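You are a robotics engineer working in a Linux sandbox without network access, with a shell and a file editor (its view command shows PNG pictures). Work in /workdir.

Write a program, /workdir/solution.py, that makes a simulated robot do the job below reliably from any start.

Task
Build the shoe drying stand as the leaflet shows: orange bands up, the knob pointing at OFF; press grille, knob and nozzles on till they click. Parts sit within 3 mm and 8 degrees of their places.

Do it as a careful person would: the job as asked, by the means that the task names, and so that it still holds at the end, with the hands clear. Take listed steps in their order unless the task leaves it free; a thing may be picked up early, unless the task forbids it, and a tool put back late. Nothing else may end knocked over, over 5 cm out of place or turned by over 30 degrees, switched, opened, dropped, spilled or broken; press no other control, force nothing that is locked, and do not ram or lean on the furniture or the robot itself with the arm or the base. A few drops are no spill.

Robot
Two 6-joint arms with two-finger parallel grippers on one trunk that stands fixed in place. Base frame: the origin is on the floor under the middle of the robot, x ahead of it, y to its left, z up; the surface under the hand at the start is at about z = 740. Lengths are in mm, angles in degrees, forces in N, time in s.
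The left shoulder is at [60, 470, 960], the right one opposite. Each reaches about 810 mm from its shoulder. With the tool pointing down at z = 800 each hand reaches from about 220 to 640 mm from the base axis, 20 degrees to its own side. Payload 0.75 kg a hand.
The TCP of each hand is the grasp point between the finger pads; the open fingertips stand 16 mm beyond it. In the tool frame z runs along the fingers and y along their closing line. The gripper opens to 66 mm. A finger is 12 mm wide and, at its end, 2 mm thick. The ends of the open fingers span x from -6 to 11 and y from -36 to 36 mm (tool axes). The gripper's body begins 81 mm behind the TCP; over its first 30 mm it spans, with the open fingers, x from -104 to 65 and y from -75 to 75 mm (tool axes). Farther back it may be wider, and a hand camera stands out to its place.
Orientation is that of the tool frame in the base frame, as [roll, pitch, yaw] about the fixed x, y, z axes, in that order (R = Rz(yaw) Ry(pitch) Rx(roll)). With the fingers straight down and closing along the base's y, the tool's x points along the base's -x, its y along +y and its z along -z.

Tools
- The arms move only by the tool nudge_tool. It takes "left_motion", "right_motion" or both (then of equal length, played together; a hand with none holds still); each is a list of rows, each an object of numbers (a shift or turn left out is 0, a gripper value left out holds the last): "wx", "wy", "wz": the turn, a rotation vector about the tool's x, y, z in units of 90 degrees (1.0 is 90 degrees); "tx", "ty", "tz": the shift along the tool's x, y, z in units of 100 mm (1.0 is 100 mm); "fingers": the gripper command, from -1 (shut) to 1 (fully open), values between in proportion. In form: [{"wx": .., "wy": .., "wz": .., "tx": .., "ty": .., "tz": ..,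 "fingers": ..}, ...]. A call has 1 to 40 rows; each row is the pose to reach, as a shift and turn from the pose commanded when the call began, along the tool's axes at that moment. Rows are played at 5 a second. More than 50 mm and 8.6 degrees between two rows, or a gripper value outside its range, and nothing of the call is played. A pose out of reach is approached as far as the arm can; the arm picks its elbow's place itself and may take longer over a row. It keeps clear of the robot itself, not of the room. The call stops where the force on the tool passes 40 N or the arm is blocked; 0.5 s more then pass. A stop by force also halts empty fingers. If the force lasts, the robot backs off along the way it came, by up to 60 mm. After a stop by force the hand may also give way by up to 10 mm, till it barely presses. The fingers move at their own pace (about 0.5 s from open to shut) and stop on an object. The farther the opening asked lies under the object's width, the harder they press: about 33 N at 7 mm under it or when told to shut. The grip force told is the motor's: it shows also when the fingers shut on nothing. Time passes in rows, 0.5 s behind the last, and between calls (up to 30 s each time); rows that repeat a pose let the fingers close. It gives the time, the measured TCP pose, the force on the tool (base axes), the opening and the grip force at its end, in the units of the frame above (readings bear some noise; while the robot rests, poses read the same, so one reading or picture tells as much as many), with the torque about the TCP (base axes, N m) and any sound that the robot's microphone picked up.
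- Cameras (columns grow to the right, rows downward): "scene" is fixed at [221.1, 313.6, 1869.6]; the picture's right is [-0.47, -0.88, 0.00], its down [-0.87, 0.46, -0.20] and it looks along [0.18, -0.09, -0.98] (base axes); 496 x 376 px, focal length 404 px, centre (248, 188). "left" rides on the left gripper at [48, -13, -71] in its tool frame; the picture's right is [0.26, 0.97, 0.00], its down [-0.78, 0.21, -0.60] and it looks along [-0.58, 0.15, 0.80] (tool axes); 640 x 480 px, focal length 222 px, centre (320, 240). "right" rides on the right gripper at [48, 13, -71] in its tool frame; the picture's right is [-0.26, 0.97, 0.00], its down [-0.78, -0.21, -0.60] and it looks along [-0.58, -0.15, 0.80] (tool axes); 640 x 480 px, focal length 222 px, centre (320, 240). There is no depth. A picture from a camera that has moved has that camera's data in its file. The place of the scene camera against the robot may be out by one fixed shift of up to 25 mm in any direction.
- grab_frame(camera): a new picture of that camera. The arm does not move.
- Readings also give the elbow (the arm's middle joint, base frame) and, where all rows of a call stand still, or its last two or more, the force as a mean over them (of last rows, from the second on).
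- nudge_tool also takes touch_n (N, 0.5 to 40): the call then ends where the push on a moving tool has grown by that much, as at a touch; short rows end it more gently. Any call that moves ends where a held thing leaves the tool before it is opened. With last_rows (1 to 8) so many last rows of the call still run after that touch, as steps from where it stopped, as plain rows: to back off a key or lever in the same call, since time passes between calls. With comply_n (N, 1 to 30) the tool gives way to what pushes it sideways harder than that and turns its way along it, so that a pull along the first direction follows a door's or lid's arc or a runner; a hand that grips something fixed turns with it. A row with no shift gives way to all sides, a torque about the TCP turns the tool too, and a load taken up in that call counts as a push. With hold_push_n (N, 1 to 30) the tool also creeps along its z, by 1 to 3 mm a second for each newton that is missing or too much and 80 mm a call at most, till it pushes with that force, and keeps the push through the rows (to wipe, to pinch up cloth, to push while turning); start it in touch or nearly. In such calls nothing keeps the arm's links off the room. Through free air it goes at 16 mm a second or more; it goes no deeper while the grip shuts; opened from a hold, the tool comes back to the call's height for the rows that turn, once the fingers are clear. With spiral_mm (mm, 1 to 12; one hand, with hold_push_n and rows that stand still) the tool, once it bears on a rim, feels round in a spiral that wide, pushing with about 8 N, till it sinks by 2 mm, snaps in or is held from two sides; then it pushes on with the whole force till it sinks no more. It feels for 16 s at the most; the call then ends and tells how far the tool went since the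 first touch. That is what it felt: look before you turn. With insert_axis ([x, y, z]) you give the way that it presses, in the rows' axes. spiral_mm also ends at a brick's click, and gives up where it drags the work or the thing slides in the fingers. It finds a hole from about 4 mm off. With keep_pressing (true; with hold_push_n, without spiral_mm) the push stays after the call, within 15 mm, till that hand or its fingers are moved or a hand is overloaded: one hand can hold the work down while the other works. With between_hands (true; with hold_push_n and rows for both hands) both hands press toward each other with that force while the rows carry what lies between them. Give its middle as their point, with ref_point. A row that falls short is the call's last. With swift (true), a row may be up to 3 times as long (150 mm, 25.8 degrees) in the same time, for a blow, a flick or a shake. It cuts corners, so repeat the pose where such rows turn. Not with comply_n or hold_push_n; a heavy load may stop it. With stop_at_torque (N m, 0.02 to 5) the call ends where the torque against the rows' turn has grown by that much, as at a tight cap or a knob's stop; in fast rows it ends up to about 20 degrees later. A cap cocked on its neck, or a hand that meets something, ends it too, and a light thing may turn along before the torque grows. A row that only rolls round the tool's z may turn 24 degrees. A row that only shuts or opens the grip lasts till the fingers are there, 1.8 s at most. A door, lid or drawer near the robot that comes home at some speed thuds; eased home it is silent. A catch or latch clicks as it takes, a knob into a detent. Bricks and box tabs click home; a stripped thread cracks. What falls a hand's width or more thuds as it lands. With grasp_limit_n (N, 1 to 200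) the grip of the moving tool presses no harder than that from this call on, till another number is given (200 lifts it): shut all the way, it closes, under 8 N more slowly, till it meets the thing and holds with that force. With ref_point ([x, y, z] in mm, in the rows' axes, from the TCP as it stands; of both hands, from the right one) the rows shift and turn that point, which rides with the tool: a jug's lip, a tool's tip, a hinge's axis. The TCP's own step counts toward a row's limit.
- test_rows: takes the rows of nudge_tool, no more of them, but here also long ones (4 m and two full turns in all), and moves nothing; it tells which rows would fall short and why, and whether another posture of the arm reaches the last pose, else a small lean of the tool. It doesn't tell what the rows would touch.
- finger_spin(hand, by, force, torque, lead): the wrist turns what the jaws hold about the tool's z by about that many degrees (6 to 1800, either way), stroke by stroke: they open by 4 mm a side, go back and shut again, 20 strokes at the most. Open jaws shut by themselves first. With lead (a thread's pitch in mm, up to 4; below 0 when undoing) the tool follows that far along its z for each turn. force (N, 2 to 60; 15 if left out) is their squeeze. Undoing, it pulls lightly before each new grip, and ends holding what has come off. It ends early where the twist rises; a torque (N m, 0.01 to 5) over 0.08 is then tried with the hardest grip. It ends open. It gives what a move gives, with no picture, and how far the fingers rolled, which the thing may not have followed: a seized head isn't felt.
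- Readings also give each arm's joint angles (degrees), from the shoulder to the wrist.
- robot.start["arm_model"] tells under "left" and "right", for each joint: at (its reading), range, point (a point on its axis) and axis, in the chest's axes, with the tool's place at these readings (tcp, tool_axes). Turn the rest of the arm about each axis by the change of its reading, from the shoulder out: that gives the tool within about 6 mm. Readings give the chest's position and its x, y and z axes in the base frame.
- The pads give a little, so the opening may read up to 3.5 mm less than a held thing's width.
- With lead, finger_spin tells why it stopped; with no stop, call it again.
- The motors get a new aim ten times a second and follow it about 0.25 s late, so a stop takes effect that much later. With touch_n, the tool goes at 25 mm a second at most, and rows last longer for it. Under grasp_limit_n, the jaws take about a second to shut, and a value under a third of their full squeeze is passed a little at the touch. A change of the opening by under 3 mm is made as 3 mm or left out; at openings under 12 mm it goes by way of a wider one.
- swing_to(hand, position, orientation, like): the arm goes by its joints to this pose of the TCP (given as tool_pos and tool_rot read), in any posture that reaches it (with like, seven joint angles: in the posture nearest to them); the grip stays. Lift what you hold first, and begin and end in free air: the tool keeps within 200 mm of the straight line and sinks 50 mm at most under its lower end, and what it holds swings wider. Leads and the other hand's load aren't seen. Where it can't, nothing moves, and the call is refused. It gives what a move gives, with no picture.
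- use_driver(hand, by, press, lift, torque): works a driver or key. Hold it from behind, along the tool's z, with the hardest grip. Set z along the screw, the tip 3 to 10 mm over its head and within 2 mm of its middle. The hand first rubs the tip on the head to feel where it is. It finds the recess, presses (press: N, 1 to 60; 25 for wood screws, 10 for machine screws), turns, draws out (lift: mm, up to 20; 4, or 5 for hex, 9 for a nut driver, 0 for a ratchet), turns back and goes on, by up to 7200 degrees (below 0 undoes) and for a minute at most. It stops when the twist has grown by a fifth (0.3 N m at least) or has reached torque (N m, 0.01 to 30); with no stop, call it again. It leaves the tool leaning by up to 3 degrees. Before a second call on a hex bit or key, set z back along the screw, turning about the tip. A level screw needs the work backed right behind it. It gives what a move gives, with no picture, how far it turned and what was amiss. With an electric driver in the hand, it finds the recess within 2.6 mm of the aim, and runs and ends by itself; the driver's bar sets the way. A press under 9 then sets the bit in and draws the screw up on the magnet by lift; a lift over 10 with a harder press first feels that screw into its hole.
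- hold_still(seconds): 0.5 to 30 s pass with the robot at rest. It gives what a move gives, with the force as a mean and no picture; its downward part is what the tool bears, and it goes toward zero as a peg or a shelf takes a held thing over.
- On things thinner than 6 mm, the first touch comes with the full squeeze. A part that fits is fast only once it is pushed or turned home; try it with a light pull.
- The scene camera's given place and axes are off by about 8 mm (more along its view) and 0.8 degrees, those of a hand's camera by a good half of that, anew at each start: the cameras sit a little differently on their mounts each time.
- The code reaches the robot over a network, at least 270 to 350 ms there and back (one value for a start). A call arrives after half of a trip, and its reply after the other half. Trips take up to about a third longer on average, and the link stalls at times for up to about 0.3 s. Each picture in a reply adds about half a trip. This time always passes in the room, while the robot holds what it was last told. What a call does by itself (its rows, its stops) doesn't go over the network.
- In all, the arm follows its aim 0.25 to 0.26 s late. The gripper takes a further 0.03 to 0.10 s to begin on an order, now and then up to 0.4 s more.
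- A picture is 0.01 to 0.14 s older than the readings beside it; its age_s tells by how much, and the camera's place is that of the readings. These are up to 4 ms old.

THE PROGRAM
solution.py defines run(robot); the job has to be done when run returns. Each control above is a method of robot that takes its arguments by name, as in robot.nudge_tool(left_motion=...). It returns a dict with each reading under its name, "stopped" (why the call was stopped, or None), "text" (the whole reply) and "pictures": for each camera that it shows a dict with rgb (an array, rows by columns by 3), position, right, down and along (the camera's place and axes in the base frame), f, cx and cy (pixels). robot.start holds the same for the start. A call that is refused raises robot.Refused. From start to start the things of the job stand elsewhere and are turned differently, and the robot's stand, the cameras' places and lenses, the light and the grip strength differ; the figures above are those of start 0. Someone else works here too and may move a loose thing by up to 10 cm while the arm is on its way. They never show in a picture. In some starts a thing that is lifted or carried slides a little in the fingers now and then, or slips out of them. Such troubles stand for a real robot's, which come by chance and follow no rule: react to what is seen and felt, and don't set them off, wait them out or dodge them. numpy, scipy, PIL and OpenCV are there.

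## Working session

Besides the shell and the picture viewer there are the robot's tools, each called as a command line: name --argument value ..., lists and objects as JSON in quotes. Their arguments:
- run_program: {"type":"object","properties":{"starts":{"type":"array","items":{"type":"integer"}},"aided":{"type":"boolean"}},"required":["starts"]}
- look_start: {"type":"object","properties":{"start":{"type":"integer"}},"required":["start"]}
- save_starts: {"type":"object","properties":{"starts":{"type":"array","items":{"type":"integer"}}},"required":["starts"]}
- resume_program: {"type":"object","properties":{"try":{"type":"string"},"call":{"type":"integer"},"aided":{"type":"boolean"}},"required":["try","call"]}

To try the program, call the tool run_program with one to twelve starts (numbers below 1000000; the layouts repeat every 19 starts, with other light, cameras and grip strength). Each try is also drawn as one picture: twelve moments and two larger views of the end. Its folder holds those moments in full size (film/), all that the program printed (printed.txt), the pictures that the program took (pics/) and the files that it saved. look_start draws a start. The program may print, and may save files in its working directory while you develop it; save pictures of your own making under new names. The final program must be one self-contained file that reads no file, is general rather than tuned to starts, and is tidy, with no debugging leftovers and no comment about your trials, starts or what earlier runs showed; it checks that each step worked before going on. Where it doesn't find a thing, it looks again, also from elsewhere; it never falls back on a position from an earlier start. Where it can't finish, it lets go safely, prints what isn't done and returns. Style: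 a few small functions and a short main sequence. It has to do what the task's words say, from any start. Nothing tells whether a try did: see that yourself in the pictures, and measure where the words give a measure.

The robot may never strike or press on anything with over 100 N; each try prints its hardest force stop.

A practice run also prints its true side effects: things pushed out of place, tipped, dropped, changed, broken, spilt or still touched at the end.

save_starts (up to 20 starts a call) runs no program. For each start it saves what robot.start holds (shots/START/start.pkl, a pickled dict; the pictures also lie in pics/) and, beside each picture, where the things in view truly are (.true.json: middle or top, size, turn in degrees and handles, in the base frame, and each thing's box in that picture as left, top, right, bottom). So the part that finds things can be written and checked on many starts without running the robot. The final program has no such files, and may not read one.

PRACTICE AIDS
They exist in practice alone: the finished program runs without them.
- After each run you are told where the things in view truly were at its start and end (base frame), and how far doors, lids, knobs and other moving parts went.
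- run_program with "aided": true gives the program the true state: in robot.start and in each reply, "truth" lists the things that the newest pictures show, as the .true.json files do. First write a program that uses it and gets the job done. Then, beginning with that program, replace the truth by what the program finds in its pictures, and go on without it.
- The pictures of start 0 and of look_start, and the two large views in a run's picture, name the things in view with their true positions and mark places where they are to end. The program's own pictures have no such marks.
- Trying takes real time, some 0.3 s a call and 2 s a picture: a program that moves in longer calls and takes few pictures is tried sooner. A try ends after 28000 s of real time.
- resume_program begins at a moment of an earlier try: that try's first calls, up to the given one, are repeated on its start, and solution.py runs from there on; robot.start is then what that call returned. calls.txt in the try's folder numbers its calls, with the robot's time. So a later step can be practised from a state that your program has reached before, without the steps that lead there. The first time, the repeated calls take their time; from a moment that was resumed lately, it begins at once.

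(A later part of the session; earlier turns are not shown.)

```bash
cd /workdir && cat src/a_arm.py src/b_things.py src/c_views.py
```

```text
"""Builds the shoe drying stand.

The arms first look the table over and calibrate themselves on what they see. Then each part is
picked, measured in the hand, led onto its seat, pressed home and checked in a new picture.
Lengths are in mm; poses are 4 x 4 matrices in the robot's base frame.
"""
import math
from contextlib import suppress
from functools import cached_property, lru_cache, partial
from itertools import product
from typing import NamedTuple
from weakref import WeakSet

import cv2
import numpy as np
from scipy import ndimage
from scipy.optimize import linear_sum_assignment
from scipy.spatial import ConvexHull
from scipy.spatial.transform import Rotation

TABLE = 740.0
UP = np.array([0.0, 0.0, 1.0])


class Trouble(Exception):
    """A step did not work out."""


# ---------------------------------------------------------------- poses

def pose(place=(0, 0, 0), turn=(0, 0, 0)):
    """The pose at a place, turned by a rotation vector in degrees."""
    matrix = np.eye(4)
    matrix[:3, :3] = cv2.Rodrigues(np.radians(np.array(turn, float)))[0]
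    matrix[:3, 3] = place
    return matrix


def spin(degrees):
    return pose(turn=(0, 0, degrees))


def inverse(matrix):
    return np.linalg.inv(matrix)


def carry(matrix, points):
    return points @ matrix[:3, :3].T + matrix[:3, 3]


def turn_of(matrix):
    return Rotation.from_matrix(matrix[:3, :3]).as_rotvec(degrees=True)


def shifted(matrix, shift):
    return pose(shift) @ matrix


def nudged(matrix, step):
    """The pose turned about its own origin by step[:3] and shifted by step[3:], in base axes."""
    return pose(matrix[:3, 3] + step[3:], step[:3]) @ shifted(matrix, -matrix[:3, 3])


def twists(axes, origin):
    """The motions of turns about the axes through origin (per degree) and of shifts along them."""
    turns = np.radians(np.c_[axes.T, np.cross(origin, axes.T)])
    return np.r_[turns, np.c_[np.zeros((3, 3)), axes.T]]


def angle(first, second):
    return math.degrees(math.atan2(np.linalg.norm(np.cross(first, second)), first @ second))


def pointing(heading, lean, roll=0):
    """A tool that points down, but for a lean toward the heading."""
    return spin(heading) @ pose(turn=(0, 180 - lean, 0)) @ spin(roll)


# ---------------------------------------------------------------- arm model

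JOINT_AXES = np.eye(3)[[2, 1, 1, 0, 1, 0]]
LINKS = np.array([[0, 0, 0], [60, 0, 300], [0, 0, 0], [300, 0, 0], [0, 0, 0], [200, 0, 0]], float)
UPPER_ARM, FOREARM, HAND = math.hypot(60, 300), 300.0, 200.0
ELBOW_ZERO = np.array([0, 0, -90, 0, 0, 0])
FLANGE = pose(turn=(0, 90, 0))


def chain(shoulder, joints):
    """The frame of each joint, and last the tool's pose."""
    frames = [shoulder]
    for axis, link, degrees in zip(JOINT_AXES, LINKS, joints + ELBOW_ZERO):
        frames.append(frames[-1] @ pose(turn=axis * degrees) @ pose(link))
    return frames[:-1] + [frames[-1] @ FLANGE]


def solve_joints(shoulder, tools):
    """The joint angles that put the tool at each pose with the elbow up; nan where it is out of reach."""
    local = inverse(shoulder) @ tools
    x, y, z = np.moveaxis(local[..., :3, 3] - HAND * local[..., :3, 2], -1, 0)
    span = np.sqrt(x * x + y * y + z * z)
    span = np.where((span > 100) & (span < UPPER_ARM + FOREARM), span, np.nan)
    rise, heading = np.arcsin(z / span), np.arctan2(y, x)
    upper = rise + np.arccos((UPPER_ARM ** 2 + span ** 2 - FOREARM ** 2) / (2 * UPPER_ARM * span))
    fore = np.arccos((FOREARM ** 2 + span ** 2 - UPPER_ARM ** 2) / (2 * FOREARM * span)) - rise
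    along = np.stack([np.cos(heading) * np.cos(fore), np.sin(heading) * np.cos(fore), -np.sin(fore)], -1)
    across = np.stack([-np.sin(heading), np.cos(heading), 0 * heading], -1)
    wrist = np.stack([along, across, np.cross(along, across)], -2) @ local[..., :3, :3] @ FLANGE[:3, :3].T
    lift = np.pi / 2 - upper - math.atan2(60, 300)
    return np.degrees(np.stack([heading, lift, fore + np.pi / 2 - lift, np.arctan2(wrist[..., 1, 0], -wrist[..., 2, 0]),
                                np.arccos(np.clip(wrist[..., 0, 0], -1, 1)),
                                np.arctan2(wrist[..., 0, 1], wrist[..., 0, 2])], -1))


def tool_reading(reply, side):
    turn = Rotation.from_euler("xyz", reply[side + "_tool_rot"], degrees=True)
    return pose(reply[side + "_tool_pos"], turn.as_rotvec(degrees=True))


def camera_reading(picture):
    axes = np.array([picture["right"], picture["down"], picture["along"]], float).T
    return pose(picture["position"], Rotation.from_matrix(axes).as_rotvec(degrees=True))


class ArmModel:
    """Where an arm truly is. Its errors, in its joints, its mount and its camera, are fitted to the pictures."""
    spread = np.array([1, 1, 1, 4, 4, 4, 0.4, 0.4, 0.1, 5, 5, 1, 0.4, 0.4, 0.4, 5, 5, 5])

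    def __init__(self, start, side):
        self.shoulder = pose(np.add(start["chest position"], start["arm_model"][side]["point"][1]))
        self.bracket = inverse(tool_reading(start, side)) @ camera_reading(start["pictures"][side])
        self.error, self.views = np.zeros(len(self.spread)), WeakSet()

    def correct(self, step):
        self.error = self.error + step
        for view in self.views:
            view.refresh()

    @property
    def mount(self):
        return nudged(self.shoulder, self.error[6:12])

    @property
    def lens(self):
        """The camera's true pose in the tool frame."""
        return nudged(self.bracket, self.error[12:])

    def frames(self, joints):
        return chain(self.mount, joints + self.error[:6])

    def joints_for(self, tools):
        """The joint readings at which the tool truly has these poses."""
        return solve_joints(self.mount, tools) - self.error[:6]

    def frames_at(self, reading):
        return self.frames(solve_joints(self.shoulder, reading @ inverse(self.bracket)))

    def camera(self, reading):
        return self.frames_at(reading)[-1] @ self.lens

    def motions(self, reading):
        *frames, tool = self.frames_at(reading)
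        axes = np.array([frame[:3, :3] @ axis for frame, axis in zip(frames, JOINT_AXES)])
        joints = np.radians(np.c_[axes, np.cross([frame[:3, 3] for frame in frames], axes)])
        return np.r_[joints, twists(np.eye(3), self.mount[:3, 3]), twists(tool[:3, :3], (tool @ self.lens)[:3, 3])]

# ---------------------------------------------------------------- things

# The edge of a patch is where this mix of red, green and blue drops.
CONTRAST = {"blue": (-1, 0, 1), "not blue": (1, 0, -1), "orange": (1, 0, -1), "yellow": (0.5, 0.5, -1),
            "red": (1, -1, 0), "not red": (0, 0.5, 0.5), "white": (0.6, 0.5, -0.1), "dark": (-0.3, -0.4, -0.3)}


def lathe(profile, middle=(0, 0), corners=32):
    """Points on the rings of a turned shape; the profile holds (radius, height) pairs."""
    around = np.linspace(0, 2 * np.pi, corners, endpoint=False)
    return np.array([(middle[0] + r * math.cos(a), middle[1] + r * math.sin(a), z)
                     for r, z in profile for a in around])


def block(*sections):
    """Points on the edges of a shape with oblong sections (x from, x to, y from, y to, z)."""
    return np.array([point for x0, x1, y0, y1, z in sections for t in np.linspace(0, 1, 2 + int((x1 - x0) / 40))
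                     for point in ((x0 + t * (x1 - x0), y0, z), (x0 + t * (x1 - x0), y1, z))], float)


def faces(points):
    return np.unique(ConvexHull(points).equations.round(3), axis=0)


class Kind:
    """A shape: convex patches of one colour each, and the convex solids that it fills."""

    def __init__(self, name, patches, solids, opaque=True):
        self.name, self.patches, self.opaque, self.colour = name, patches, opaque, patches[0][1]
        self.solids = [faces(points) for points in solids]
        self.corners = np.concatenate(solids)
        self.radius = np.hypot(*self.corners[:, :2].T).max()
        self.height = self.corners[:, 2].max()
        self.middle = np.array([0, 0, self.height / 2])
        self.size = np.linalg.norm(self.corners - self.middle, axis=1).max()


def turned(name, colour, profile, *details, opaque=True):
    return Kind(name, [(lathe(profile), colour), *details], [lathe(profile, corners=16)], opaque)


def tube(name, height):
    band, bore = lathe([(16.3, height - 24.5), (16.3, height - 17)]), lathe([(12.8, height)])
    return turned(name, "dark", [(15.6, 0), (15.6, height)], (band, "orange"), (bore, "dark"))


FILTER = turned("filter", "yellow", [(17, 0), (18, 1), (18, 18), (17, 19)])
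GRILLE = turned("grille", "dark", [(26, 0), (26, 22.3), (24.5, 23.8)])
KNOB = turned("knob", "red", [(13.6, 0), (13, 17.5), (12, 18.5)], (block((1.5, 13.5, -1.4, 1.4, 18.7)), "not red"))
CUP = turned("drip cup", "blue", [(24.5, 0), (28.2, 15)], (lathe([(13, 2)]), "not blue"), opaque=False)
SHORT_TUBE, LONG_TUBE = tube("short tube", 85), tube("long tube", 130)
CEDAR = turned("cedar insert", "orange", [(10.5, 0), (11.9, 1.5), (11.9, 28.5), (10.5, 30)])
NOZZLE = turned("nozzle", "white", [(20.4, 0), (20.6, 34), (18, 44), (14.1, 52), (6.5, 57), (3, 58)],
                (lathe([(16.5, 0)]), "dark"))

DECK, SPIGOT_TOP = 45.5, 76.5
SPIGOTS, WELL, SHAFT = [(x, 32) for x in (-132, -44, 44, 132)], (-88, -40), (88, -40)
BOX = block((-162, 162, -67, 67, 0), (-170, 170, -75, 75, 8), (-170, 170, -75, 75, 41), (-165, 165, -70, 70, DECK))
POSTS = [lathe([(12.3, DECK), (12.3, SPIGOT_TOP)], middle, 20) for middle in SPIGOTS]
STAND = Kind("base", [(BOX, "white"), (lathe([(18.5, 54)], WELL), "dark"), *((post, "dark") for post in POSTS)],
             [BOX, *POSTS, lathe([(22.3, DECK), (22.3, 54)], WELL, 12), lathe([(3, DECK), (3, 58)], SHAFT, 4)])
EASEL = block((-210, 210, 0, 190, 0), (-210, 210, 74, 170, 129), (-210, 210, 148, 150, 258))
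PLATFORM = [block((-100, 185, -640, 640, -100), (-100, 185, -640, 640, 120)),
            *(lathe([(90, 0), (90, 250)], (60, y), 8) for y in (-470, 470))]
ROBOT = Kind("robot", [(PLATFORM[0], "dark")], PLATFORM, opaque=False)
LEAFLET = Kind("leaflet", [(EASEL, "white")], [EASEL])


class Thing:
    def __init__(self, kind, where):
        self.kind = kind
        self.put(where)

    def put(self, where, spread=(0, 0, 20, 20, 20, 0), anchor=None):
        """Sets the pose, and how far a fit may turn and shift it about the anchor."""
        self.anchor = pose(carry(where, self.kind.middle)) if anchor is None else anchor
        self.local = inverse(self.anchor) @ where
        self.pose, self.spread, self.error = where, np.maximum(spread, 1e-3), np.zeros(6)

    def correct(self, step):
        self.error = self.error + step
        self.pose = self.anchor @ pose(self.error[3:], self.error[:3]) @ self.local

    def motions(self):
        return twists(self.anchor[:3, :3], carry(self.anchor, self.error[3:]))

    @property
    def middle(self):
        return carry(self.pose, self.kind.middle)

    @property
    def any_shade(self):
        """Whether what lies behind it may be lighter as well as darker: off the table, or on a nozzle's shady side."""
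        return self.kind is NOZZLE or self.pose[2, 3] > TABLE + 35

    def distance(self, points):
        """How far the points lie outside the thing, at the least."""
        local = (points - self.pose[:3, 3]) @ self.pose[:3, :3]
        return np.min([(local @ solid[:, :3].T + solid[:, 3]).max(-1) for solid in self.kind.solids], axis=0)

    def hides(self, points, eye):
        """Whether the thing lies between each point and the eye."""
        rays, hidden = eye - points, np.zeros(len(points), bool)
        near = np.linalg.norm(np.cross(rays, self.middle - eye), axis=1) < self.kind.size * np.linalg.norm(rays, axis=1)
        if self.kind.opaque and near.any():
            starts, rays = (points[near] - self.pose[:3, 3]) @ self.pose[:3, :3], rays[near] @ self.pose[:3, :3]
            for solid in self.kind.solids:
                rates = rays @ solid[:, :3].T + 1e-9
                crossings = -(starts @ solid[:, :3].T + solid[:, 3] + 0.6) / rates
                enters = np.where(rates < 0, crossings, 0).max(1, initial=0)
                hidden[near] |= enters < np.where(rates > 0, crossings, 1).min(1, initial=1)
        return hidden

# ---------------------------------------------------------------- pictures

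FINGER = ((-5, 10, 0, 2, 16), (-11, 16, 0, 8, 0), (-17, 23, 0, 15, -20), (-25, 31, 0, 23, -50), (-22, 22, 0, 30, -72))


def fingers(gap):
    """The corners of the two fingers in the tool frame."""
    finger = block(*FINGER) + (0, gap / 2, 0)
    return finger, finger * (1, -1, 1)


class View:
    """A hand's picture, with the true pose of its camera as the arm's model gives it."""

    def __init__(self, picture, model, gap):
        self.model, self.gap, self.reading = model, gap, camera_reading(picture)
        self.rgb = cv2.GaussianBlur(np.array(picture["rgb"], np.float32), (0, 0), 0.6)
        self.focal, self.centre = picture["f"], np.array([picture["cx"], picture["cy"]]) - 0.5
        self.refresh()
        model.views.add(self)

    def refresh(self):
        self.camera = self.model.camera(self.reading)
        self.eye = self.camera[:3, 3]
        clear = np.ones(self.rgb.shape[:2], np.uint8)
        for finger in fingers(self.gap):
            pixels, depth = self.project(carry(self.camera @ inverse(self.model.lens), finger))
            cv2.fillConvexPoly(clear, cv2.convexHull(pixels[depth > 3].astype(np.int32)), 0)
        self.clear = cv2.erode(clear, np.ones((9, 9)))

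    def project(self, points):
        """The pixels and depths of points."""
        local = (points - self.eye) @ self.camera[:3, :3]
        return local[..., :2] / np.maximum(local[..., 2:], 1) * self.focal + self.centre, local[..., 2]

    def ground(self, pixel, height):
        """The point at this height over the table that a pixel shows."""
        ray = self.camera[:3, :3] @ np.append((pixel - self.centre) / self.focal, 1)
        return self.eye + ray * (TABLE + height - self.eye[2]) / min(ray[2], -1e-6)

    def shows(self, points):
        pixels, depth = self.project(points)
        return (sample(self.clear, pixels, cv2.INTER_NEAREST) > 0) & (depth > 20)

    @cached_property
    def colours(self):
        """For each colour, the mask of its pixels; white and dark are judged against the table's grey."""
        pixels = self.project(grid((300, 700), (-200, 600), 20, 0))[0]
        hue, saturation, value = cv2.split(cv2.cvtColor(self.rgb, cv2.COLOR_RGB2HSV))
        plain = sample(self.clear * (saturation < 0.3), pixels, cv2.INTER_NEAREST) > 0
        grey = np.percentile(sample(value, pixels)[plain], 45) if plain.sum() > 20 else 130
        vivid, lightness = (saturation > 0.48) & (value > 30), np.log((value + 1) / grey)
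        masks = {"blue": vivid & (abs(hue - 215) < 22), "orange": vivid & (abs(hue - 22) < 10),
                 "yellow": vivid & (abs(hue - 50) < 12), "red": vivid & (abs(hue - 183) > 171),
                 "white": np.clip(0.3 + lightness, 0, 1) * (saturation < 0.3), "dark": np.clip(-0.8 * lightness, 0, 1) * ~vivid}
        return {colour: np.uint8(255 * mask * self.clear) for colour, mask in masks.items()}


def sample(image, pixels, method=cv2.INTER_LINEAR):
    values = cv2.remap(image, np.atleast_3d(pixels[None] if pixels.ndim < 3 else pixels).astype(np.float32), None, method)
    return values[0] if pixels.ndim < 3 else values


def grid(xs, ys, step, height):
    x, y = np.meshgrid(np.arange(*xs, step), np.arange(*ys, step), indexing="ij")
    return np.dstack([x, y, np.full(x.shape, TABLE + height)])


class Sighting(NamedTuple):
    """Points of a thing, in its own frame, that a view shows at pixels; only the part along the normals counts."""
    view: View
    thing: Thing
    points: np.ndarray
    normals: np.ndarray
    pixels: np.ndarray

    def misses(self):
        return ((self.view.project(carry(self.thing.pose, self.points))[0] - self.pixels) * self.normals).sum(1)


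def outline(view, where, patch):
    """Points along the outline of a convex patch, with its outward normals in the picture."""
    pixels, depth = view.project(carry(where, patch))
    patch, pixels = patch[depth > 15], pixels[depth > 15]
    if len(patch) < 4:
        return np.zeros((0, 3)), np.zeros((0, 2))
    first = cv2.convexHull(pixels.astype(np.float32), returnPoints=False)[:, 0]
    second = np.roll(first, -1)
    sides = pixels[second] - pixels[first]
    lengths = np.linalg.norm(sides, axis=1) + 1e-6
    ends = np.cumsum(np.clip(lengths, 1, 100))
    count = np.arange(1.5, ends[-1], 3)
    side = np.searchsorted(ends, count)
    share = ((ends[side] - count) / np.clip(lengths[side], 1, 100))[:, None]
    return patch[first[side]] * share + patch[second[side]] * (1 - share), (sides[:, ::-1] * (1, -1) / lengths[:, None])[side]


def edges(view, thing, others):
    """The thing's edges that the view should show: points, normals and colour mixes; None if there are none."""
    pixel, depth = view.project(thing.middle)
    if depth < -thing.kind.size or (abs(pixel - view.centre) - view.centre).max() * depth > 2 * view.focal * thing.kind.size:
        return None
    outlines = [outline(view, thing.pose, patch) for patch, _ in thing.kind.patches]
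    points, normals = map(np.concatenate, zip(*outlines))
    if len(points) < 5:
        return None
    mixes = np.repeat([CONTRAST[colour] for _, colour in thing.kind.patches], [len(o[0]) for o in outlines], axis=0)
    world = carry(thing.pose, points)
    seen = view.shows(world)
    for other in {thing, *others}:
        seen[seen] = ~other.hides(world[seen], view.eye)
    return (points[seen], normals[seen], mixes[seen]) if seen.sum() >= 5 else None


def sight(view, thing, reach, others):
    """Looks for the thing's edges within reach pixels of where they should be."""
    if not (expected := edges(view, thing, others)):
        return None
    points, normals, mixes = expected
    pixels, steps = view.project(carry(thing.pose, points))[0], np.arange(-reach - 1.5, reach + 1.6, 0.5)
    lines = pixels[:, None] + normals[:, None] * steps[:, None]
    levels = np.einsum("ijk,ik->ij", sample(view.rgb, lines), mixes)
    drops = (levels[:, :-4] - levels[:, 4:]) * sample(view.clear, lines, cv2.INTER_NEAREST).min(1, keepdims=True)
    drops, steps = abs(drops) if thing.any_shade else drops, steps[3:-3]
    best = np.argmax(drops[:, 1:-1] * np.exp(-0.5 * (steps / reach) ** 2), axis=1)
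    before, drop, after = (drops[np.arange(len(best)), best + i] for i in range(3))
    offsets = steps[best] + 0.25 * (before - after) / np.minimum(before - 2 * drop + after, -1e-6)
    found = (drop > 8) & (drop >= before) & (drop >= after)
    return Sighting(view, thing, points[found], normals[found], (pixels + normals * offsets[:, None])[found])


def support(views, thing, others=(), shifts=np.zeros(3), span=1.2):
    """How well the views bear out the thing's edges, up to 1; with several shifts, for each of them."""
    shifts, total, count = np.reshape(shifts, (-1, 1, 3)), 0, 20
    for view in views:
        if expected := edges(view, thing, others):
            points, normals, mixes = (part[::1 if len(shifts) == 1 else 1 + len(part) // 30] for part in expected)
            pixels = view.project(carry(thing.pose, points) + shifts)[0]
            across, along = (((sample(view.rgb, pixels - span * way) - sample(view.rgb, pixels + span * way)) * mixes).sum(2)
                             for way in (normals, normals[:, ::-1] * (1, -1)))
            drops = abs(across) - abs(along) if thing.any_shade else across
            total = total + (np.clip(drops / 20, -1, 1) * sample(view.clear, pixels, cv2.INTER_NEAREST)).sum(1)
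            count += len(points)
    return (total / count + np.zeros(len(shifts))).squeeze()[()]


def adjust(sightings, free, tolerance):
    """One step that brings the free things and models into line with the sightings."""
    ends = np.cumsum([len(item.error) for item in free])
    columns = {item: np.arange(end - len(item.error), end) for item, end in zip(free, ends)}
    prior = np.concatenate([item.spread for item in free]) ** -2.0
    system, pull = np.diag(prior), prior * np.concatenate([item.error for item in free])
    arm_motions = {view: view.model.motions(view.reading) for view in {s.view for s in sightings} if view.model in columns}
    for seen in sightings:
        view, misses, world = seen.view, seen.misses(), carry(seen.thing.pose, seen.points)
        pixels, depth = view.project(world)
        outward = -((pixels - view.centre) * seen.normals).sum(1)
        slopes = np.c_[seen.normals * view.focal, outward] @ view.camera[:3, :3].T / np.maximum(depth, 15)[:, None]
        movers = [(columns[seen.thing], seen.thing.motions())] if seen.thing in columns else []
        movers += [(columns[view.model], -arm_motions[view])] if view in arm_motions else []
        index, motions = map(np.concatenate, zip(*movers))
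        rows = np.c_[np.cross(world, slopes), slopes] @ motions.T
        weights = 1 / (tolerance ** 2 + misses ** 2) / math.sqrt(1 + len(misses) / 4)
        system[np.ix_(index, index)] += rows.T @ (rows * weights[:, None])
        pull[index] += rows.T @ (weights * misses)
    step = -np.linalg.solve(system, pull)
    for item in free:
        item.correct(step[columns[item]])


def fit(views, things, reaches, others=(), models=()):
    """Fits the things, and the models if any, to the edges in the views."""
    for reach in reaches:
        sightings = [s for view in views for thing in things if (s := sight(view, thing, reach, others))]
        for _ in range(2):
            adjust(sightings, [*things, *models], reach / 4)
```

```bash
cd /workdir && cat src/d_find.py src/e_reach.py src/f_hand.py
```

```text
# ---------------------------------------------------------------- finding things

AREA = (200, 900), (-480, 920)
CELL = 4
FOUND = 0.38  # the least support of a part that counts as found
COLOURED = {CUP: 4, CEDAR: 4, FILTER: 1, KNOB: 1}


def blobs(view, kind):
    """The middles of the spots that have the colour and the size of this part."""
    for contour in cv2.findContours(view.colours[kind.colour], cv2.RETR_EXTERNAL, cv2.CHAIN_APPROX_SIMPLE)[0]:
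        moments = cv2.moments(cv2.convexHull(contour))
        if moments["m00"] > 20:
            pixel = np.array([moments["m10"], moments["m01"]]) / moments["m00"]
            place = view.ground(pixel, kind.height / 2)
            whole = view.project(kind.corners - kind.middle + place)[0]
            share = moments["m00"] / (cv2.contourArea(cv2.convexHull(whole.astype(np.float32))) + 1)
            if 0.55 < share < 1.9 and angle(view.eye - place, UP) < 62:
                yield pixel


def align(views):
    """Calibrates the arms roughly, so that the coloured parts fall on the same places from all views."""
    spots = {kind: [(view, pixel) for view in views for pixel in blobs(view, kind)] for kind in COLOURED}
    for radius in (70, 55, 45, 35, 25, 18, 12):
        sightings = []
        for kind, left in spots.items():
            while len(left) > 1:
                places = np.array([view.ground(pixel, kind.height / 2) for view, pixel in left])
                apart = np.linalg.norm(places[:, None] - places, axis=2)
                densest = np.exp(-2 * (apart / radius) ** 2).sum(1).argmax()
                mark, group = Thing(kind, pose(places[densest] - kind.middle)), apart[densest] < radius
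                nearest = {left[i][0]: left[i][1] for i in np.argsort(-apart[densest]) if group[i]}
                sightings += [Sighting(view, mark, np.tile(kind.middle, (2, 1)), np.eye(2), pixel)
                              for view, pixel in nearest.items() if len(nearest) > 1]
                left = [spot for spot, taken in zip(left, group) if not taken]
        for _ in range(2):
            adjust(sightings, list({s.thing for s in sightings} | {view.model for view in views}), radius / 8)


def votes(views, colour, height):
    """Maps of the table: how much the views show the colour at this height, and how much they see there."""
    points = grid(*AREA, CELL, height)
    shown, seen = np.zeros((2, *points.shape[:2]), np.float32)
    for view in views:
        pixels, depth = view.project(points)
        steep = (view.eye[2] - TABLE - height) / np.linalg.norm(points - view.eye, axis=2)
        weight = sample(view.clear, pixels) * (depth > 20) * np.clip(steep - 0.25, 0, 0.5)
        shown += weight * sample(view.colours[colour], pixels) / 255
        seen += weight
    return shown, seen


def summits(scores, width):
    """The indices of the local maxima, the highest first."""
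    return sorted(map(tuple, np.argwhere(scores == ndimage.maximum_filter(scores, width))), key=lambda index: -scores[index])


def peaks(maps, inside, around, count):
    """The places where the colour stands out most in a window against its surroundings, with the contrast."""
    means = []
    for window in (inside, around):
        shown, seen = (cv2.filter2D(image, -1, np.float32(window / window.sum())) for image in maps)
        means.append((shown + 0.01 * (means or [0])[0]) / (seen + 0.01))
    contrast = (means[0] - means[1]) * maps[1] / (maps[1] + 0.3)
    return [(contrast[cell], np.append(np.multiply(cell, CELL) + np.array(AREA)[:, 0], TABLE))
            for cell in summits(contrast, 7)[:count] if contrast[cell] > 0.02]


def window(reach):
    """The offsets of the cells round a place."""
    side = np.arange(-(reach // CELL), reach // CELL + 1) * CELL
    return np.dstack(np.meshgrid(side, side, [0], indexing="ij"))


def nearest(views, point, count):
    return sorted((view for view in views if view.shows(point[None])[0]), key=lambda view: math.dist(view.eye, point))[:count]


def find_stand(views):
    maps, guesses = votes(views, "white", DECK - 10), []
    for yaw in range(0, 180, 4):
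        outside = (abs(carry(spin(-yaw), window(210)))[..., :2] - (170, 75)).max(2)
        guesses += [(contrast, yaw, place) for contrast, place in peaks(maps, outside < 0, abs(outside - 12) < 12, 1)]
    _, yaw, place = max(guesses, key=lambda guess: guess[0])
    stands = [Thing(STAND, pose(place, (0, 0, yaw + half))) for half in (0, 180)]
    for stand in stands:
        fit(views, [stand], (10, 7, 5, 3))
    return max(stands, key=lambda stand: support(views, stand, span=2))


def find_leaflet(views, stand):
    """Finds the lower edge of the leaflet, which faces the robot from behind the base."""
    (shown, seen), guesses = votes(views, "white", 2), []
    for yaw in range(-110, -69, 2):
        x, y, _ = carry(spin(-yaw), window(240)).transpose(2, 0, 1)
        inside = (abs(x) < 210) & (abs(y - 8) < 8)
        found = peaks((shown, seen), inside, (abs(x) < 235) & (abs(y) < 16) & ~inside, 6)
        guesses += [(contrast, yaw, place) for contrast, place in found if place[0] > stand.middle[0] + 60]
    _, yaw, place = max(guesses, key=lambda guess: guess[0])
    return Thing(LEAFLET, pose(place, (0, 0, yaw)))


def resting(kind, way):
    """The pose of a part that rests on the origin in this way."""
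    height = kind.radius if way == "lying" else kind.height / 2
    return pose((0, 0, height), (0, {"upright": 0, "lying": 90, "upside down": 180}[way], 0)) @ pose(-kind.middle)


def settle(views, kind, guesses, known, reach=20):
    """The thing, shifted by up to reach from one of the guessed poses, that the views bear out best."""
    shifts = window(reach)
    scores = np.array([support(views, Thing(kind, guess), known, shifts, 2).reshape(shifts.shape[:2]) for guess in guesses])
    things = [Thing(kind, shifted(guesses[i], shifts[x, y])) for i, x, y in summits(scores, 3)[:4]]
    for thing in things:
        fit(views, [thing], (4, 3, 2), known)
    return max(((support(views, thing, known), thing) for thing in things), key=lambda pair: pair[0])


def candidates(views, kind, way, known, floor=0, count=40):
    """Parts of this kind that the views may show on the table, or on a higher floor, each with its support."""
    rest = shifted(resting(kind, way), UP * floor)
    apart, middle = np.linalg.norm(window(kind.radius + 20), axis=2), carry(rest, kind.middle)
    maps = np.mean([votes(views, kind.colour, floor + share * (middle[2] - floor)) for share in (0.5, 1, 1.7)], axis=0)
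    for _, place in peaks(maps, apart <= kind.radius, abs(apart - kind.radius - 12) < 8, count):
        near = nearest(views, place + middle, 5)
        borne = floor == 0 or any(thing.distance(place + UP * (floor - 10)) < 0 for thing in known)
        if near and borne and all(thing.distance(place + middle) > 5 for thing in known):
            yaws = range(0, 360, 24) if way == "lying" or kind is KNOB else [0]
            yield settle(near, kind, [pose(place, (0, 0, yaw)) @ rest for yaw in yaws], known)


def choose_best(found, count, known):
    """Up to count of the candidates that are well borne out and have room beside the known things."""
    chosen = []
    for score, part in sorted(found, key=lambda pair: -pair[0]):
        room = min(thing.distance(part.middle) for thing in known + chosen)
        if score > FOUND and len(chosen) < count and room > 0.8 * min(part.kind.radius, part.kind.height / 2):
            chosen.append(part)
    return chosen


def calibrate(views):
    """Calibrates the arms on the base and on the coloured parts, and gives the base."""
    align(views)
    marks = [find_stand(views)]
    for kind, count in COLOURED.items():
        marks += choose_best(candidates(views, kind, "upright", marks, count=count + 3), count, marks)
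    fit(views, marks, (8, 6, 4, 3, 2, 2), marks, list({view.model for view in views}))
    return marks[0]

# ---------------------------------------------------------------- reach and clearance

HAND_BOXES = (((-22, 22), (-75, 75), (-95, -72)), ((43, 65), (-23, 23), (-88, -68)),
              ((-38, 15), (-20, 20), (-135, -95)), ((-112, -62), (-22, 22), (-135, -95)))
BODY = Thing(ROBOT, pose(UP * TABLE))


@lru_cache
def hand_points(gap):
    """Points all over the hand in the tool frame, and the radius of a ball round each."""
    sections = np.array([[np.interp(z, [row[4] for row in FINGER[::-1]], column[::-1]) for column in zip(*FINGER)]
                         for z in (16, 10, 3, -6, -16, -27, -38, -50, -62)])
    points = [(x, side * (gap / 2 + y), z) for x0, x1, y0, y1, z in sections
              for x in (x0, (x0 + x1) / 2, x1) for y in (y0, y1) for side in (-1, 1)]
    for box in HAND_BOXES:
        points += product(*(np.linspace(low, high, 2 + (high - low) // 24) for low, high in box))
    return np.array(points + [(0, 0, -150), (0, 0, -180), (0, 0, -215)]), np.r_[np.zeros(len(points)), 38, 38, 42]


def clearance(points, radii, things, floor=0):
    """For each set of balls, its distance from the things, the robot's body and the table (plus floor), up to 40 mm."""
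    room = np.minimum(points[..., 2] - TABLE + floor - radii, 40)
    radii = np.broadcast_to(radii, room.shape)
    for thing in (BODY, *things):
        near = points[..., 0] < 260 if thing is BODY else ((points - thing.middle) ** 2).sum(-1) < (thing.kind.size + radii + 30) ** 2
        if near.any():
            room[near] = np.minimum(room[near], thing.distance(points[near]) - radii[near])
    return room.min(-1)


def hand_clearance(tools, gap, things, floor=0, load=None):
    """The clearance of the hand at each pose; load holds the points of a carried part in the tool frame."""
    points, radii = hand_points(round(gap))
    if load is not None:
        points, radii = np.r_[points, load], np.r_[radii, np.zeros(len(load))]
    return clearance(points @ tools[:, :3, :3].transpose(0, 2, 1) + tools[:, None, :3, 3], radii, things, floor)


def strain(joints):
    """A cost of postures that grows toward the joints' limits and singular points, and is infinite there."""
    heading, lift, elbow, roll, bend, twist = np.moveaxis(joints, -1, 0)
    margins = np.array([(elbow - 24) / 35, (160 - elbow) / 25, (lift + 60) / 25, (70 - lift) / 14, (110 - abs(heading)) / 20,
                        (130 - abs(roll)) / 60, (bend - 7) / 30, (122 - bend) / 15, (168 - abs(twist)) / 40])
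    return np.where((margins > 0).all(0), 3 * (np.maximum(1 - margins, 0) ** 2).sum(0), np.inf)


def raised(model, tool, height):
    """The tool lifted to the height, and drawn toward the shoulder as far as the reach asks for."""
    inward = (model.shoulder[:3, 3] - tool[:3, 3]) * (1, 1, 0)
    tools = np.array([shifted(tool, UP * max(0, height - tool[2, 3]) + inward * share) for share in np.arange(0, 0.5, 0.02)])
    return tools[np.isfinite(strain(model.joints_for(tools))).argmax()]


def straight(model, start, end):
    """Joint angles along the straight way between two poses."""
    step = np.r_[turn_of(end @ inverse(start)), end[:3, 3] - start[:3, 3]]
    shares = np.linspace(0, 1, 2 + int(np.linalg.norm(step) / 10))
    return model.joints_for(np.array([nudged(start, step * share) for share in shares]))


def route(model, start, end, gap, things, load=None):
    """Joint angles along the lowest clear way: straight up, across and straight down."""
    best = -np.inf, None
    for height in range(int(max(start[2, 3], end[2, 3])), 1200, 25):
        rise, fall = straight(model, start, raised(model, start, height)), straight(model, raised(model, end, height), end)
        if np.isnan(np.r_[rise, fall]).any():
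            continue
        path = np.r_[rise, np.linspace(rise[-1], fall[0], 3 + int(abs(fall[0] - rise[-1]).max() / 2))[1:-1], fall]
        frames = np.array([model.frames(joints) for joints in path])
        tools, forearms = frames[:, -1], np.linspace(frames[:, 2, :3, 3], frames[:, 4, :3, 3], 7, axis=1)
        room = np.minimum(hand_clearance(tools, gap, things, 10, load), clearance(forearms, 40, things))
        needed = np.minimum.reduce([np.full(len(path), 22), *(
            room[i] - 3 + 0.3 * np.linalg.norm((tools - tools[i])[:, :2].reshape(-1, 8) * (60, 60, 60, 1, 60, 60, 60, 1), axis=1)
            for i in (0, -1))])
        best = max(best, ((room - needed).min(), path), key=lambda pair: pair[0])
        if best[0] >= 0:
            break
    if best[0] < -12:
        raise Trouble("no clear way")
    return best[1]

# ---------------------------------------------------------------- moving an arm

OPEN = 66
STIFFNESS = np.array([1.2, 5.9, 5.0, 1.0, 1.3, 0.3])  # N m for a degree
REST = {"left": shifted(pointing(35, 0), (320, 660, 1060)), "right": shifted(pointing(0, 0), (330, -470, 1060))}


def numbers(values):
    return [float(value) for value in values]


def row_for(step, **more):
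    """The row of nudge_tool for a step in the tool frame."""
    return dict(zip(("wx", "wy", "wz", "tx", "ty", "tz"), numbers([*turn_of(step) / 90, *step[:3, 3] / 100])), **more)


def gripper_value(gap):
    return float(np.clip(gap / 33 - 1, -1, 1))


class Arm:
    """One arm. Its soft joints are commanded ahead of their goals by their sag and their friction."""

    def __init__(self, robot, side):
        self.robot, self.side, self.model = robot, side, ArmModel(robot.start, side)
        self.reply, self.command, self.slack = robot.start, None, np.zeros(6)
        self.held, self.grip, self.snaps, self.stopped = None, None, 0, False

    @property
    def joints(self):
        return solve_joints(self.model.shoulder, tool_reading(self.reply, self.side))

    @property
    def tool(self):
        return self.model.frames(self.joints)[-1]

    @property
    def gap(self):
        return self.reply[self.side + "_finger_gap"]

    def pinches(self, kind):
        return abs(self.gap + 2.2 - 2 * kind.radius) < 3.5

    def call(self, control, **arguments):
        try:
            reply = control(**arguments)
        except self.robot.Refused as refusal:
            raise Trouble(f"the robot refused: {refusal}")
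        self.snaps += "snap" in reply["text"]
        return reply

    def look(self):
        return View(self.call(self.robot.grab_frame, camera=self.side)["pictures"][self.side], self.model, self.gap)

    def nudge(self, rows):
        self.reply = self.call(self.robot.nudge_tool, **{self.side + "_motion": rows})
        if why := self.reply["stopped"] or "out of reach" in self.reply["text"] and "out of reach":
            self.command, self.stopped = tool_reading(self.reply, self.side), True
            raise Trouble(f"the {self.side} arm was stopped: {why}")

    def swing(self, tool):
        """Goes by the joints to a pose as the readings give it, so that the command is known; for free air only."""
        turn = Rotation.from_matrix(tool[:3, :3]).as_euler("xyz", degrees=True)
        self.reply = self.call(self.robot.swing_to, hand=self.side, position=numbers(tool[:3, 3]), orientation=numbers(turn))
        self.command, self.slack, self.stopped = tool, np.zeros(6), False

    def servo(self, joints):
        """The sag and the friction of each joint in this posture, in degrees."""
        _, _, elbow, _, wrist, _, tool = (frame[:3, 3] - self.model.shoulder[:3, 3] for frame in chain(self.model.shoulder, joints))
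        outward = spin(joints[0])[:3, 0]
        load = (0.96 * elbow + 0.9 * wrist + 0.5 * tool) @ outward * 0.0098
        return np.array([0, 0.1 - 0.15 * load, -0.45, 0, 0, 0]), np.array([0.15, 0.5 + 0.03 * load, 0.33, 0.15, 0.15, 0.15])

    def play(self, aims, **more):
        """Commands these joint angles, one row each."""
        tools = [chain(self.model.shoulder, joints)[-1] for joints in aims]
        for first in range(0, len(tools), 40):
            self.nudge([row_for(inverse(self.command) @ tool, **more) for tool in tools[first:first + 40]])
            self.command = tools[first:first + 40][-1]

    def follow(self, path, speed=1.0, **more):
        """Moves along a path of joint angles, easing in and out."""
        tools = np.array([chain(self.model.shoulder, joints)[-1] for joints in path])
        lengths = [max(math.dist(a[:3, 3], b[:3, 3]) / 32, np.linalg.norm(turn_of(inverse(a) @ b)) / 6.5) / speed + 1e-6
                   for a, b in zip(tools, tools[1:])]
        ends = np.r_[0, np.cumsum(np.maximum(lengths, abs(np.diff(path, axis=0)).max(1) / 9))]
        steps = [0.5]
        while sum(steps) < ends[-1]:
            count = len(steps) + 1
            steps = [min(1, 0.3 * (i + 1), 0.2 * (count - i)) for i in range(count)]
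        goals = np.array([np.interp(np.r_[0, np.cumsum(steps)] * ends[-1] / sum(steps), ends, column) for column in path.T]).T
        aims = []
        for before, goal in zip(goals, goals[1:]):
            sag, friction = self.servo(goal)
            self.slack = np.clip(self.slack + np.clip((goal - before) / 0.08, -1.2, 1.2), -1, 1)
            aims.append(goal + sag + self.slack * friction)
        self.play(aims, **more)

    def glide(self, *tools, speed=0.5, **more):
        """Moves straight from pose to pose."""
        path = np.concatenate([straight(self.model, *leg) for leg in zip((self.tool, *tools), tools)])
        if np.isnan(path).any():
            raise Trouble("out of reach")
        self.follow(path, speed, **more)

    def home_in(self, tool, tolerance=1.0, tries=4):
        """Corrects what the joints fell short or ran over."""
        goal = self.model.joints_for(tool)
        for _ in range(tries):
            miss = (tool - self.tool)[:3, 3] * (1, 1, 0.5)
            if np.linalg.norm(miss) < tolerance:
                break
            short = goal - self.joints
            short *= abs(short) > (0.04, 0.06, 0.08, 0.25, 0.2, 0.5)
            slack = np.where(short, np.sign(short), self.slack)
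            aim = solve_joints(self.model.shoulder, self.command) + short + 0.85 * (slack - self.slack) * self.servo(goal)[1]
            self.slack = slack
            self.play([aim, aim])

    def press(self, force):
        """Pushes straight down with this force and lets up again."""
        joints, (sag, friction) = self.joints, self.servo(self.joints)
        *frames, tool = self.model.frames(joints)
        levers = np.array([np.cross(tool[:3, 3] - frame[:3, 3], frame[:3, :3] @ axis)[2] / 1000
                           for frame, axis in zip(frames, JOINT_AXES)])
        push = force * levers / STIFFNESS + friction * np.clip(levers / 0.1, -1, 1)
        self.play([joints + sag + share * push for share in (0.3, 0.5, 0.7, 0.85, 1, 1, 1, 1)])
        self.play([self.joints + sag + share * push for share in (0.6, 0.3, 0)])
        self.slack = np.zeros(6)

    def set_fingers(self, gap):
        self.nudge([{"fingers": gripper_value(gap)}])
```

```bash
cd /workdir && cat src/g_plan.py src/h_bench.py
```

```text
# ---------------------------------------------------------------- planning a move

LEANS, ROLLS, TURNS = (0, 12, 21, *range(27, 66, 6), *range(72, 145, 9), 160, 180), (0, 180), range(0, 360, 10)
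# Where the pads take a part: how high on it, how far the fingertips reach past that point, and at what cost.
HOLDS = {FILTER: ((14, 6, 0), (16, 4, 1.5)), GRILLE: ((15, 9, 0), (19, 5, 1.5)), KNOB: ((12, 7, 0), (15, 4, 1.5)),
         CUP: ((13.5, 8, 0), (14, 4, 1.5)), CEDAR: ((24, 6, 0), (26, 4, 1.5)), SHORT_TUBE: ((62, 15, 0), (78, 7, 1.5)),
         LONG_TUBE: ((100, 15, 0), (122, 7, 1.5)), NOZZLE: ((23, 13, 0), (30, 5, 1.5), (12, 5, 2))}
HOVER = 70


@lru_cache
def grasps(kind):
    """Tool poses in the part's frame, by hold, lean, roll and turn about the part's axis."""
    return np.array([[[[shifted(pointing(turn, lean, roll), UP * height) @ pose((-1.5, 0, depth - 16)) for turn in TURNS]
                       for roll in ROLLS] for lean in LEANS] for height, depth, _ in HOLDS[kind]])


def opening(kind):
    return min(OPEN, 2 * kind.radius + 16)


def hold_costs(arms, kind, where, things=None):
    """The cost of each grasp of a part at this pose, for each arm; without things, their nearness is left out."""
    tools = where @ grasps(kind)
    usable = (tools[..., 2, 2] < 0.05) & (abs(tools[..., 2, 1]) < 0.7)
    costs = np.full((len(arms), *usable.shape), np.inf)
    for cost, arm in zip(costs, arms):
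        low, high = (strain(arm.model.joints_for(pose(UP * lift) @ tools[usable])) for lift in (0, HOVER))
        cost[usable] = np.maximum(low, 0.7 * high)
    costs += 1.5 * (1 + tools[..., 2, 2]) + 15 * tools[..., 2, 1] ** 2 + np.array(HOLDS[kind])[:, 2, None, None, None]
    if things is not None:
        usable = np.isfinite(costs).any(0)
        room = hand_clearance(tools[usable], opening(kind), things, 10)
        costs[:, usable] += np.where(room > 1, 6 * np.maximum(1 - room / 14, 0) ** 2, np.inf)
    return costs


def best_carry(kind, picks, drops):
    """The cheapest pair of grasps that hold the part alike: its cost, and the index of each."""
    costs = picks + (drops if kind is KNOB else drops.min(-1, keepdims=True))
    pick = np.unravel_index(costs.argmin(), costs.shape)
    return costs[pick], pick, pick if kind is KNOB else (*pick[:-1], drops[pick[:-1]].argmin())


class Move(NamedTuple):
    arm: Arm
    part: Thing
    grasp: np.ndarray
    goal: np.ndarray
    final: bool
    cost: float


def plan(arms, part, seat, things, spots):
    """The next move of a part: onto its seat if one arm can do that well, else to a spot from where one can."""
    kind = part.kind
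    picks, seats = hold_costs(arms, kind, part.pose, things), hold_costs(arms, kind, seat, things)
    options = [(*best_carry(kind, picks, seats), seat)]

    def by_way_of(where, obstacles):
        stops = hold_costs(arms, kind, where, obstacles)
        cost, pick, drop = best_carry(kind, picks, stops)
        return cost + best_carry(kind, stops, seats)[0] + 1.5, pick, drop, where

    if options[0][0] > picks.min() + seats.min() + 2:
        shoulders = np.array([arms[costs.reshape(2, -1).min(1).argmin()].model.shoulder[:3, 3] for costs in (picks, seats)])
        room = np.min([thing.distance(spots + 20 * UP) for thing in things], axis=0) - kind.size
        merit = np.minimum(room, 60) - np.maximum(np.linalg.norm(spots[:, None] - shoulders, axis=2).max(1), 520) / 2
        ways = ["lying"] if kind is NOZZLE else ["upright"] if part.pose[2, 2] > 0.9 else ["upright", "lying"]
        stops = [pose(spots[i], (0, 0, yaw)) @ resting(kind, way) for i in np.argsort(-merit + 1000 * (room < 12))[:14]
                 if room[i] >= 12 for way in ways for yaw in (range(0, 360, 30) if way == "lying" or kind is KNOB else [0])]
        for hope, *_, where in sorted((by_way_of(where, None) for where in stops), key=lambda option: option[0])[:40]:
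            if hope > min(option[0] for option in options) - 0.4:
                break
            options.append(by_way_of(where, things))
    cost, pick, drop, where = min(options, key=lambda option: option[0])
    grasp = grasps(kind)[pick[1:]]
    return Move(arms[pick[0]], part, grasp, where @ grasps(kind)[drop[1:]] @ inverse(grasp), where is seat, cost)

# ---------------------------------------------------------------- the table

class Seat(NamedTuple):
    """A part's place on the base: the height of its foot where it first meets the rim, and when it is home."""
    kind: Kind
    place: tuple
    mouth: float
    home: float


TUBES, TUBE_FOOT = (SHORT_TUBE, SHORT_TUBE, LONG_TUBE, LONG_TUBE), DECK + 4
TUBE_TOPS = [(place, TUBE_FOOT + kind.height) for place, kind in zip(SPIGOTS, TUBES)]
SEATS = [Seat(FILTER, WELL, 54, DECK), Seat(GRILLE, WELL, 54, DECK), Seat(KNOB, SHAFT, 58, DECK + 1),
         *(Seat(CUP, place, SPIGOT_TOP, DECK) for place in SPIGOTS),
         *(Seat(kind, place, SPIGOT_TOP, TUBE_FOOT) for place, kind in zip(SPIGOTS, TUBES)),
         *(Seat(CEDAR, place, top, top - 14.5) for place, top in TUBE_TOPS),
         *(Seat(NOZZLE, place, top, top - 17.5) for place, top in TUBE_TOPS)]
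OFF = -90  # the way from the shaft to the word OFF, in the base's own frame
PLAINEST_FIRST = (*COLOURED, LONG_TUBE, NOZZLE, SHORT_TUBE, GRILLE)
# Where each hand looks from: x, y, z, heading, lean and roll.
OUTLOOKS = {"left": ((330, 700, 990, 20, 0, 0), (520, 640, 980, 10, 15, -75), (400, 480, 970, 0, -10, 60),
                     (540, 400, 980, -10, 10, -140), (300, 330, 990, -60, 15, -20), (440, 230, 950, 10, 20, 10),
                     (540, 130, 970, -35, 30, 140), (380, 60, 990, -50, 0, -50), (480, 300, 950, -70, 20, 30)),
            "right": ((300, -290, 990, 20, 0, 0), (520, -230, 980, 25, 15, 70), (400, -90, 970, 45, -10, -70),
                      (530, -70, 980, 40, 25, -140), (290, 30, 990, 65, 15, 70), (440, 80, 970, 55, 35, 10),
                      (490, -20, 950, 20, 30, -30), (380, 20, 970, 80, 20, 150), (450, -150, 950, 70, 20, 30))}


class Table:
    """What is known of the things on the table."""

    def __init__(self, views):
        self.stand = calibrate(views)
        self.leaflet, self.loose, self.seated = find_leaflet(views, self.stand), [], {}
        for kind in PLAINEST_FIRST:
            self.search(views, kind, ["lying" if kind is NOZZLE else "upright"], [0])
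        rim = faces(np.array([thing.middle[:2] for thing in self.things(self.leaflet)]))
        spots = grid((300, 640), (-330, 700), 30, 0).reshape(-1, 3)
        self.spots = spots[(spots[:, :2] @ rim[:, :2].T + rim[:, 2]).max(1) < 25]

    def things(self, *but):
        return [thing for thing in (self.stand, self.leaflet, *self.loose, *self.seated.values()) if thing not in but]

    def parts(self, kind):
        return [part for part in self.loose if part.kind is kind]

    def open_seats(self, kind):
        return [seat for seat in SEATS if seat.kind is kind and seat not in self.seated]

    def missing(self, kind):
        return len(self.open_seats(kind)) - len(self.parts(kind))

    def seat_pose(self, seat, lift=0):
        return self.stand.pose @ pose((*seat.place, seat.home + lift), (0, 0, OFF))

    def off_seat(self, part, seat):
        """How far a part is from sitting home: aside and up in mm, and turned in degrees."""
        local = inverse(self.seat_pose(seat)) @ part.pose
        x, y, z = carry(local, part.kind.middle) - part.kind.middle
        return math.hypot(x, y), z, np.linalg.norm(turn_of(local)) if part.kind is KNOB else angle(local[:3, 2], UP)

    def on_seat(self, part, seat):
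        aside, up, turn = self.off_seat(part, seat)
        return aside < 5 and up < seat.mouth - seat.home - 3 and turn < 15

    def search(self, views, kind, ways, floors):
        if self.missing(kind):
            known = self.things()
            found = [(score - 0.05 * ways.index(way), part) for way in ways for floor in floors
                     for score, part in candidates(views, kind, way, known, floor)]
            self.loose += choose_best(found, self.missing(kind), known)
            note("search", kind.name, [round(s, 2) for s, _ in sorted(found, key=lambda p: -p[0])[:6]], self.missing(kind))

    def find_on_seat(self, views, seat):
        """Counts a part as there if the views show it on this seat, whether it is home or not."""
        parts = [Thing(seat.kind, self.seat_pose(seat, lift)) for lift in np.arange(0, seat.mouth - seat.home + 3, 4)]
        for part in parts:
            part.put(part.pose, (2, 2, 5, 2, 2, 2))
            fit(views, [part], (4, 3, 2), self.things())
        scores = [support(views, part, self.things()) - 0.01 * i for i, part in enumerate(parts)]
        note("on seat", np.array(scores), np.array(self.off_seat(parts[np.argmax(scores)], seat)))
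        if max(scores) > FOUND:
            self.loose.append(parts[np.argmax(scores)])

    def refit_stand(self, views, reaches=(6, 4, 2)):
        """Fits the base, with all that sits on it, to the views."""
        parts = [part for part in (self.stand, *self.seated.values()) if part.kind is not NOZZLE]
        patches = [(carry(inverse(self.stand.pose) @ part.pose, points), colour) for part in parts for points, colour in part.kind.patches]
        whole = Thing(Kind("stand", patches, [BOX]), self.stand.pose)
        whole.put(whole.pose, np.multiply((0, 0, 1, 3, 3, 0), reaches[0] / 6))
        fit(views, [whole], reaches, self.things())
        self.stand.put(whole.pose)
        for seat, part in self.seated.items():
            part.put(self.seat_pose(seat))
        note("stand", whole.error[2:5], support(views, whole, self.things()))

    def take_stock(self, views, seat):
        """Keeps the loose parts that are still where they were, and searches for the others."""
        self.refit_stand(views, (15, 10, 6, 4, 2))
        self.loose = [part for part in self.loose if support(nearest(views, part.middle, 5), part, self.things()) > FOUND - 0.1]
        if self.missing(seat.kind) and not any(self.on_seat(part, seat) for part in self.parts(seat.kind)):
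            self.find_on_seat(nearest(views, self.seat_pose(seat)[:3, 3], 6), seat)
        for kind in PLAINEST_FIRST:
            self.search(views, kind, ["upright", "lying", "upside down"], [0, DECK])
```

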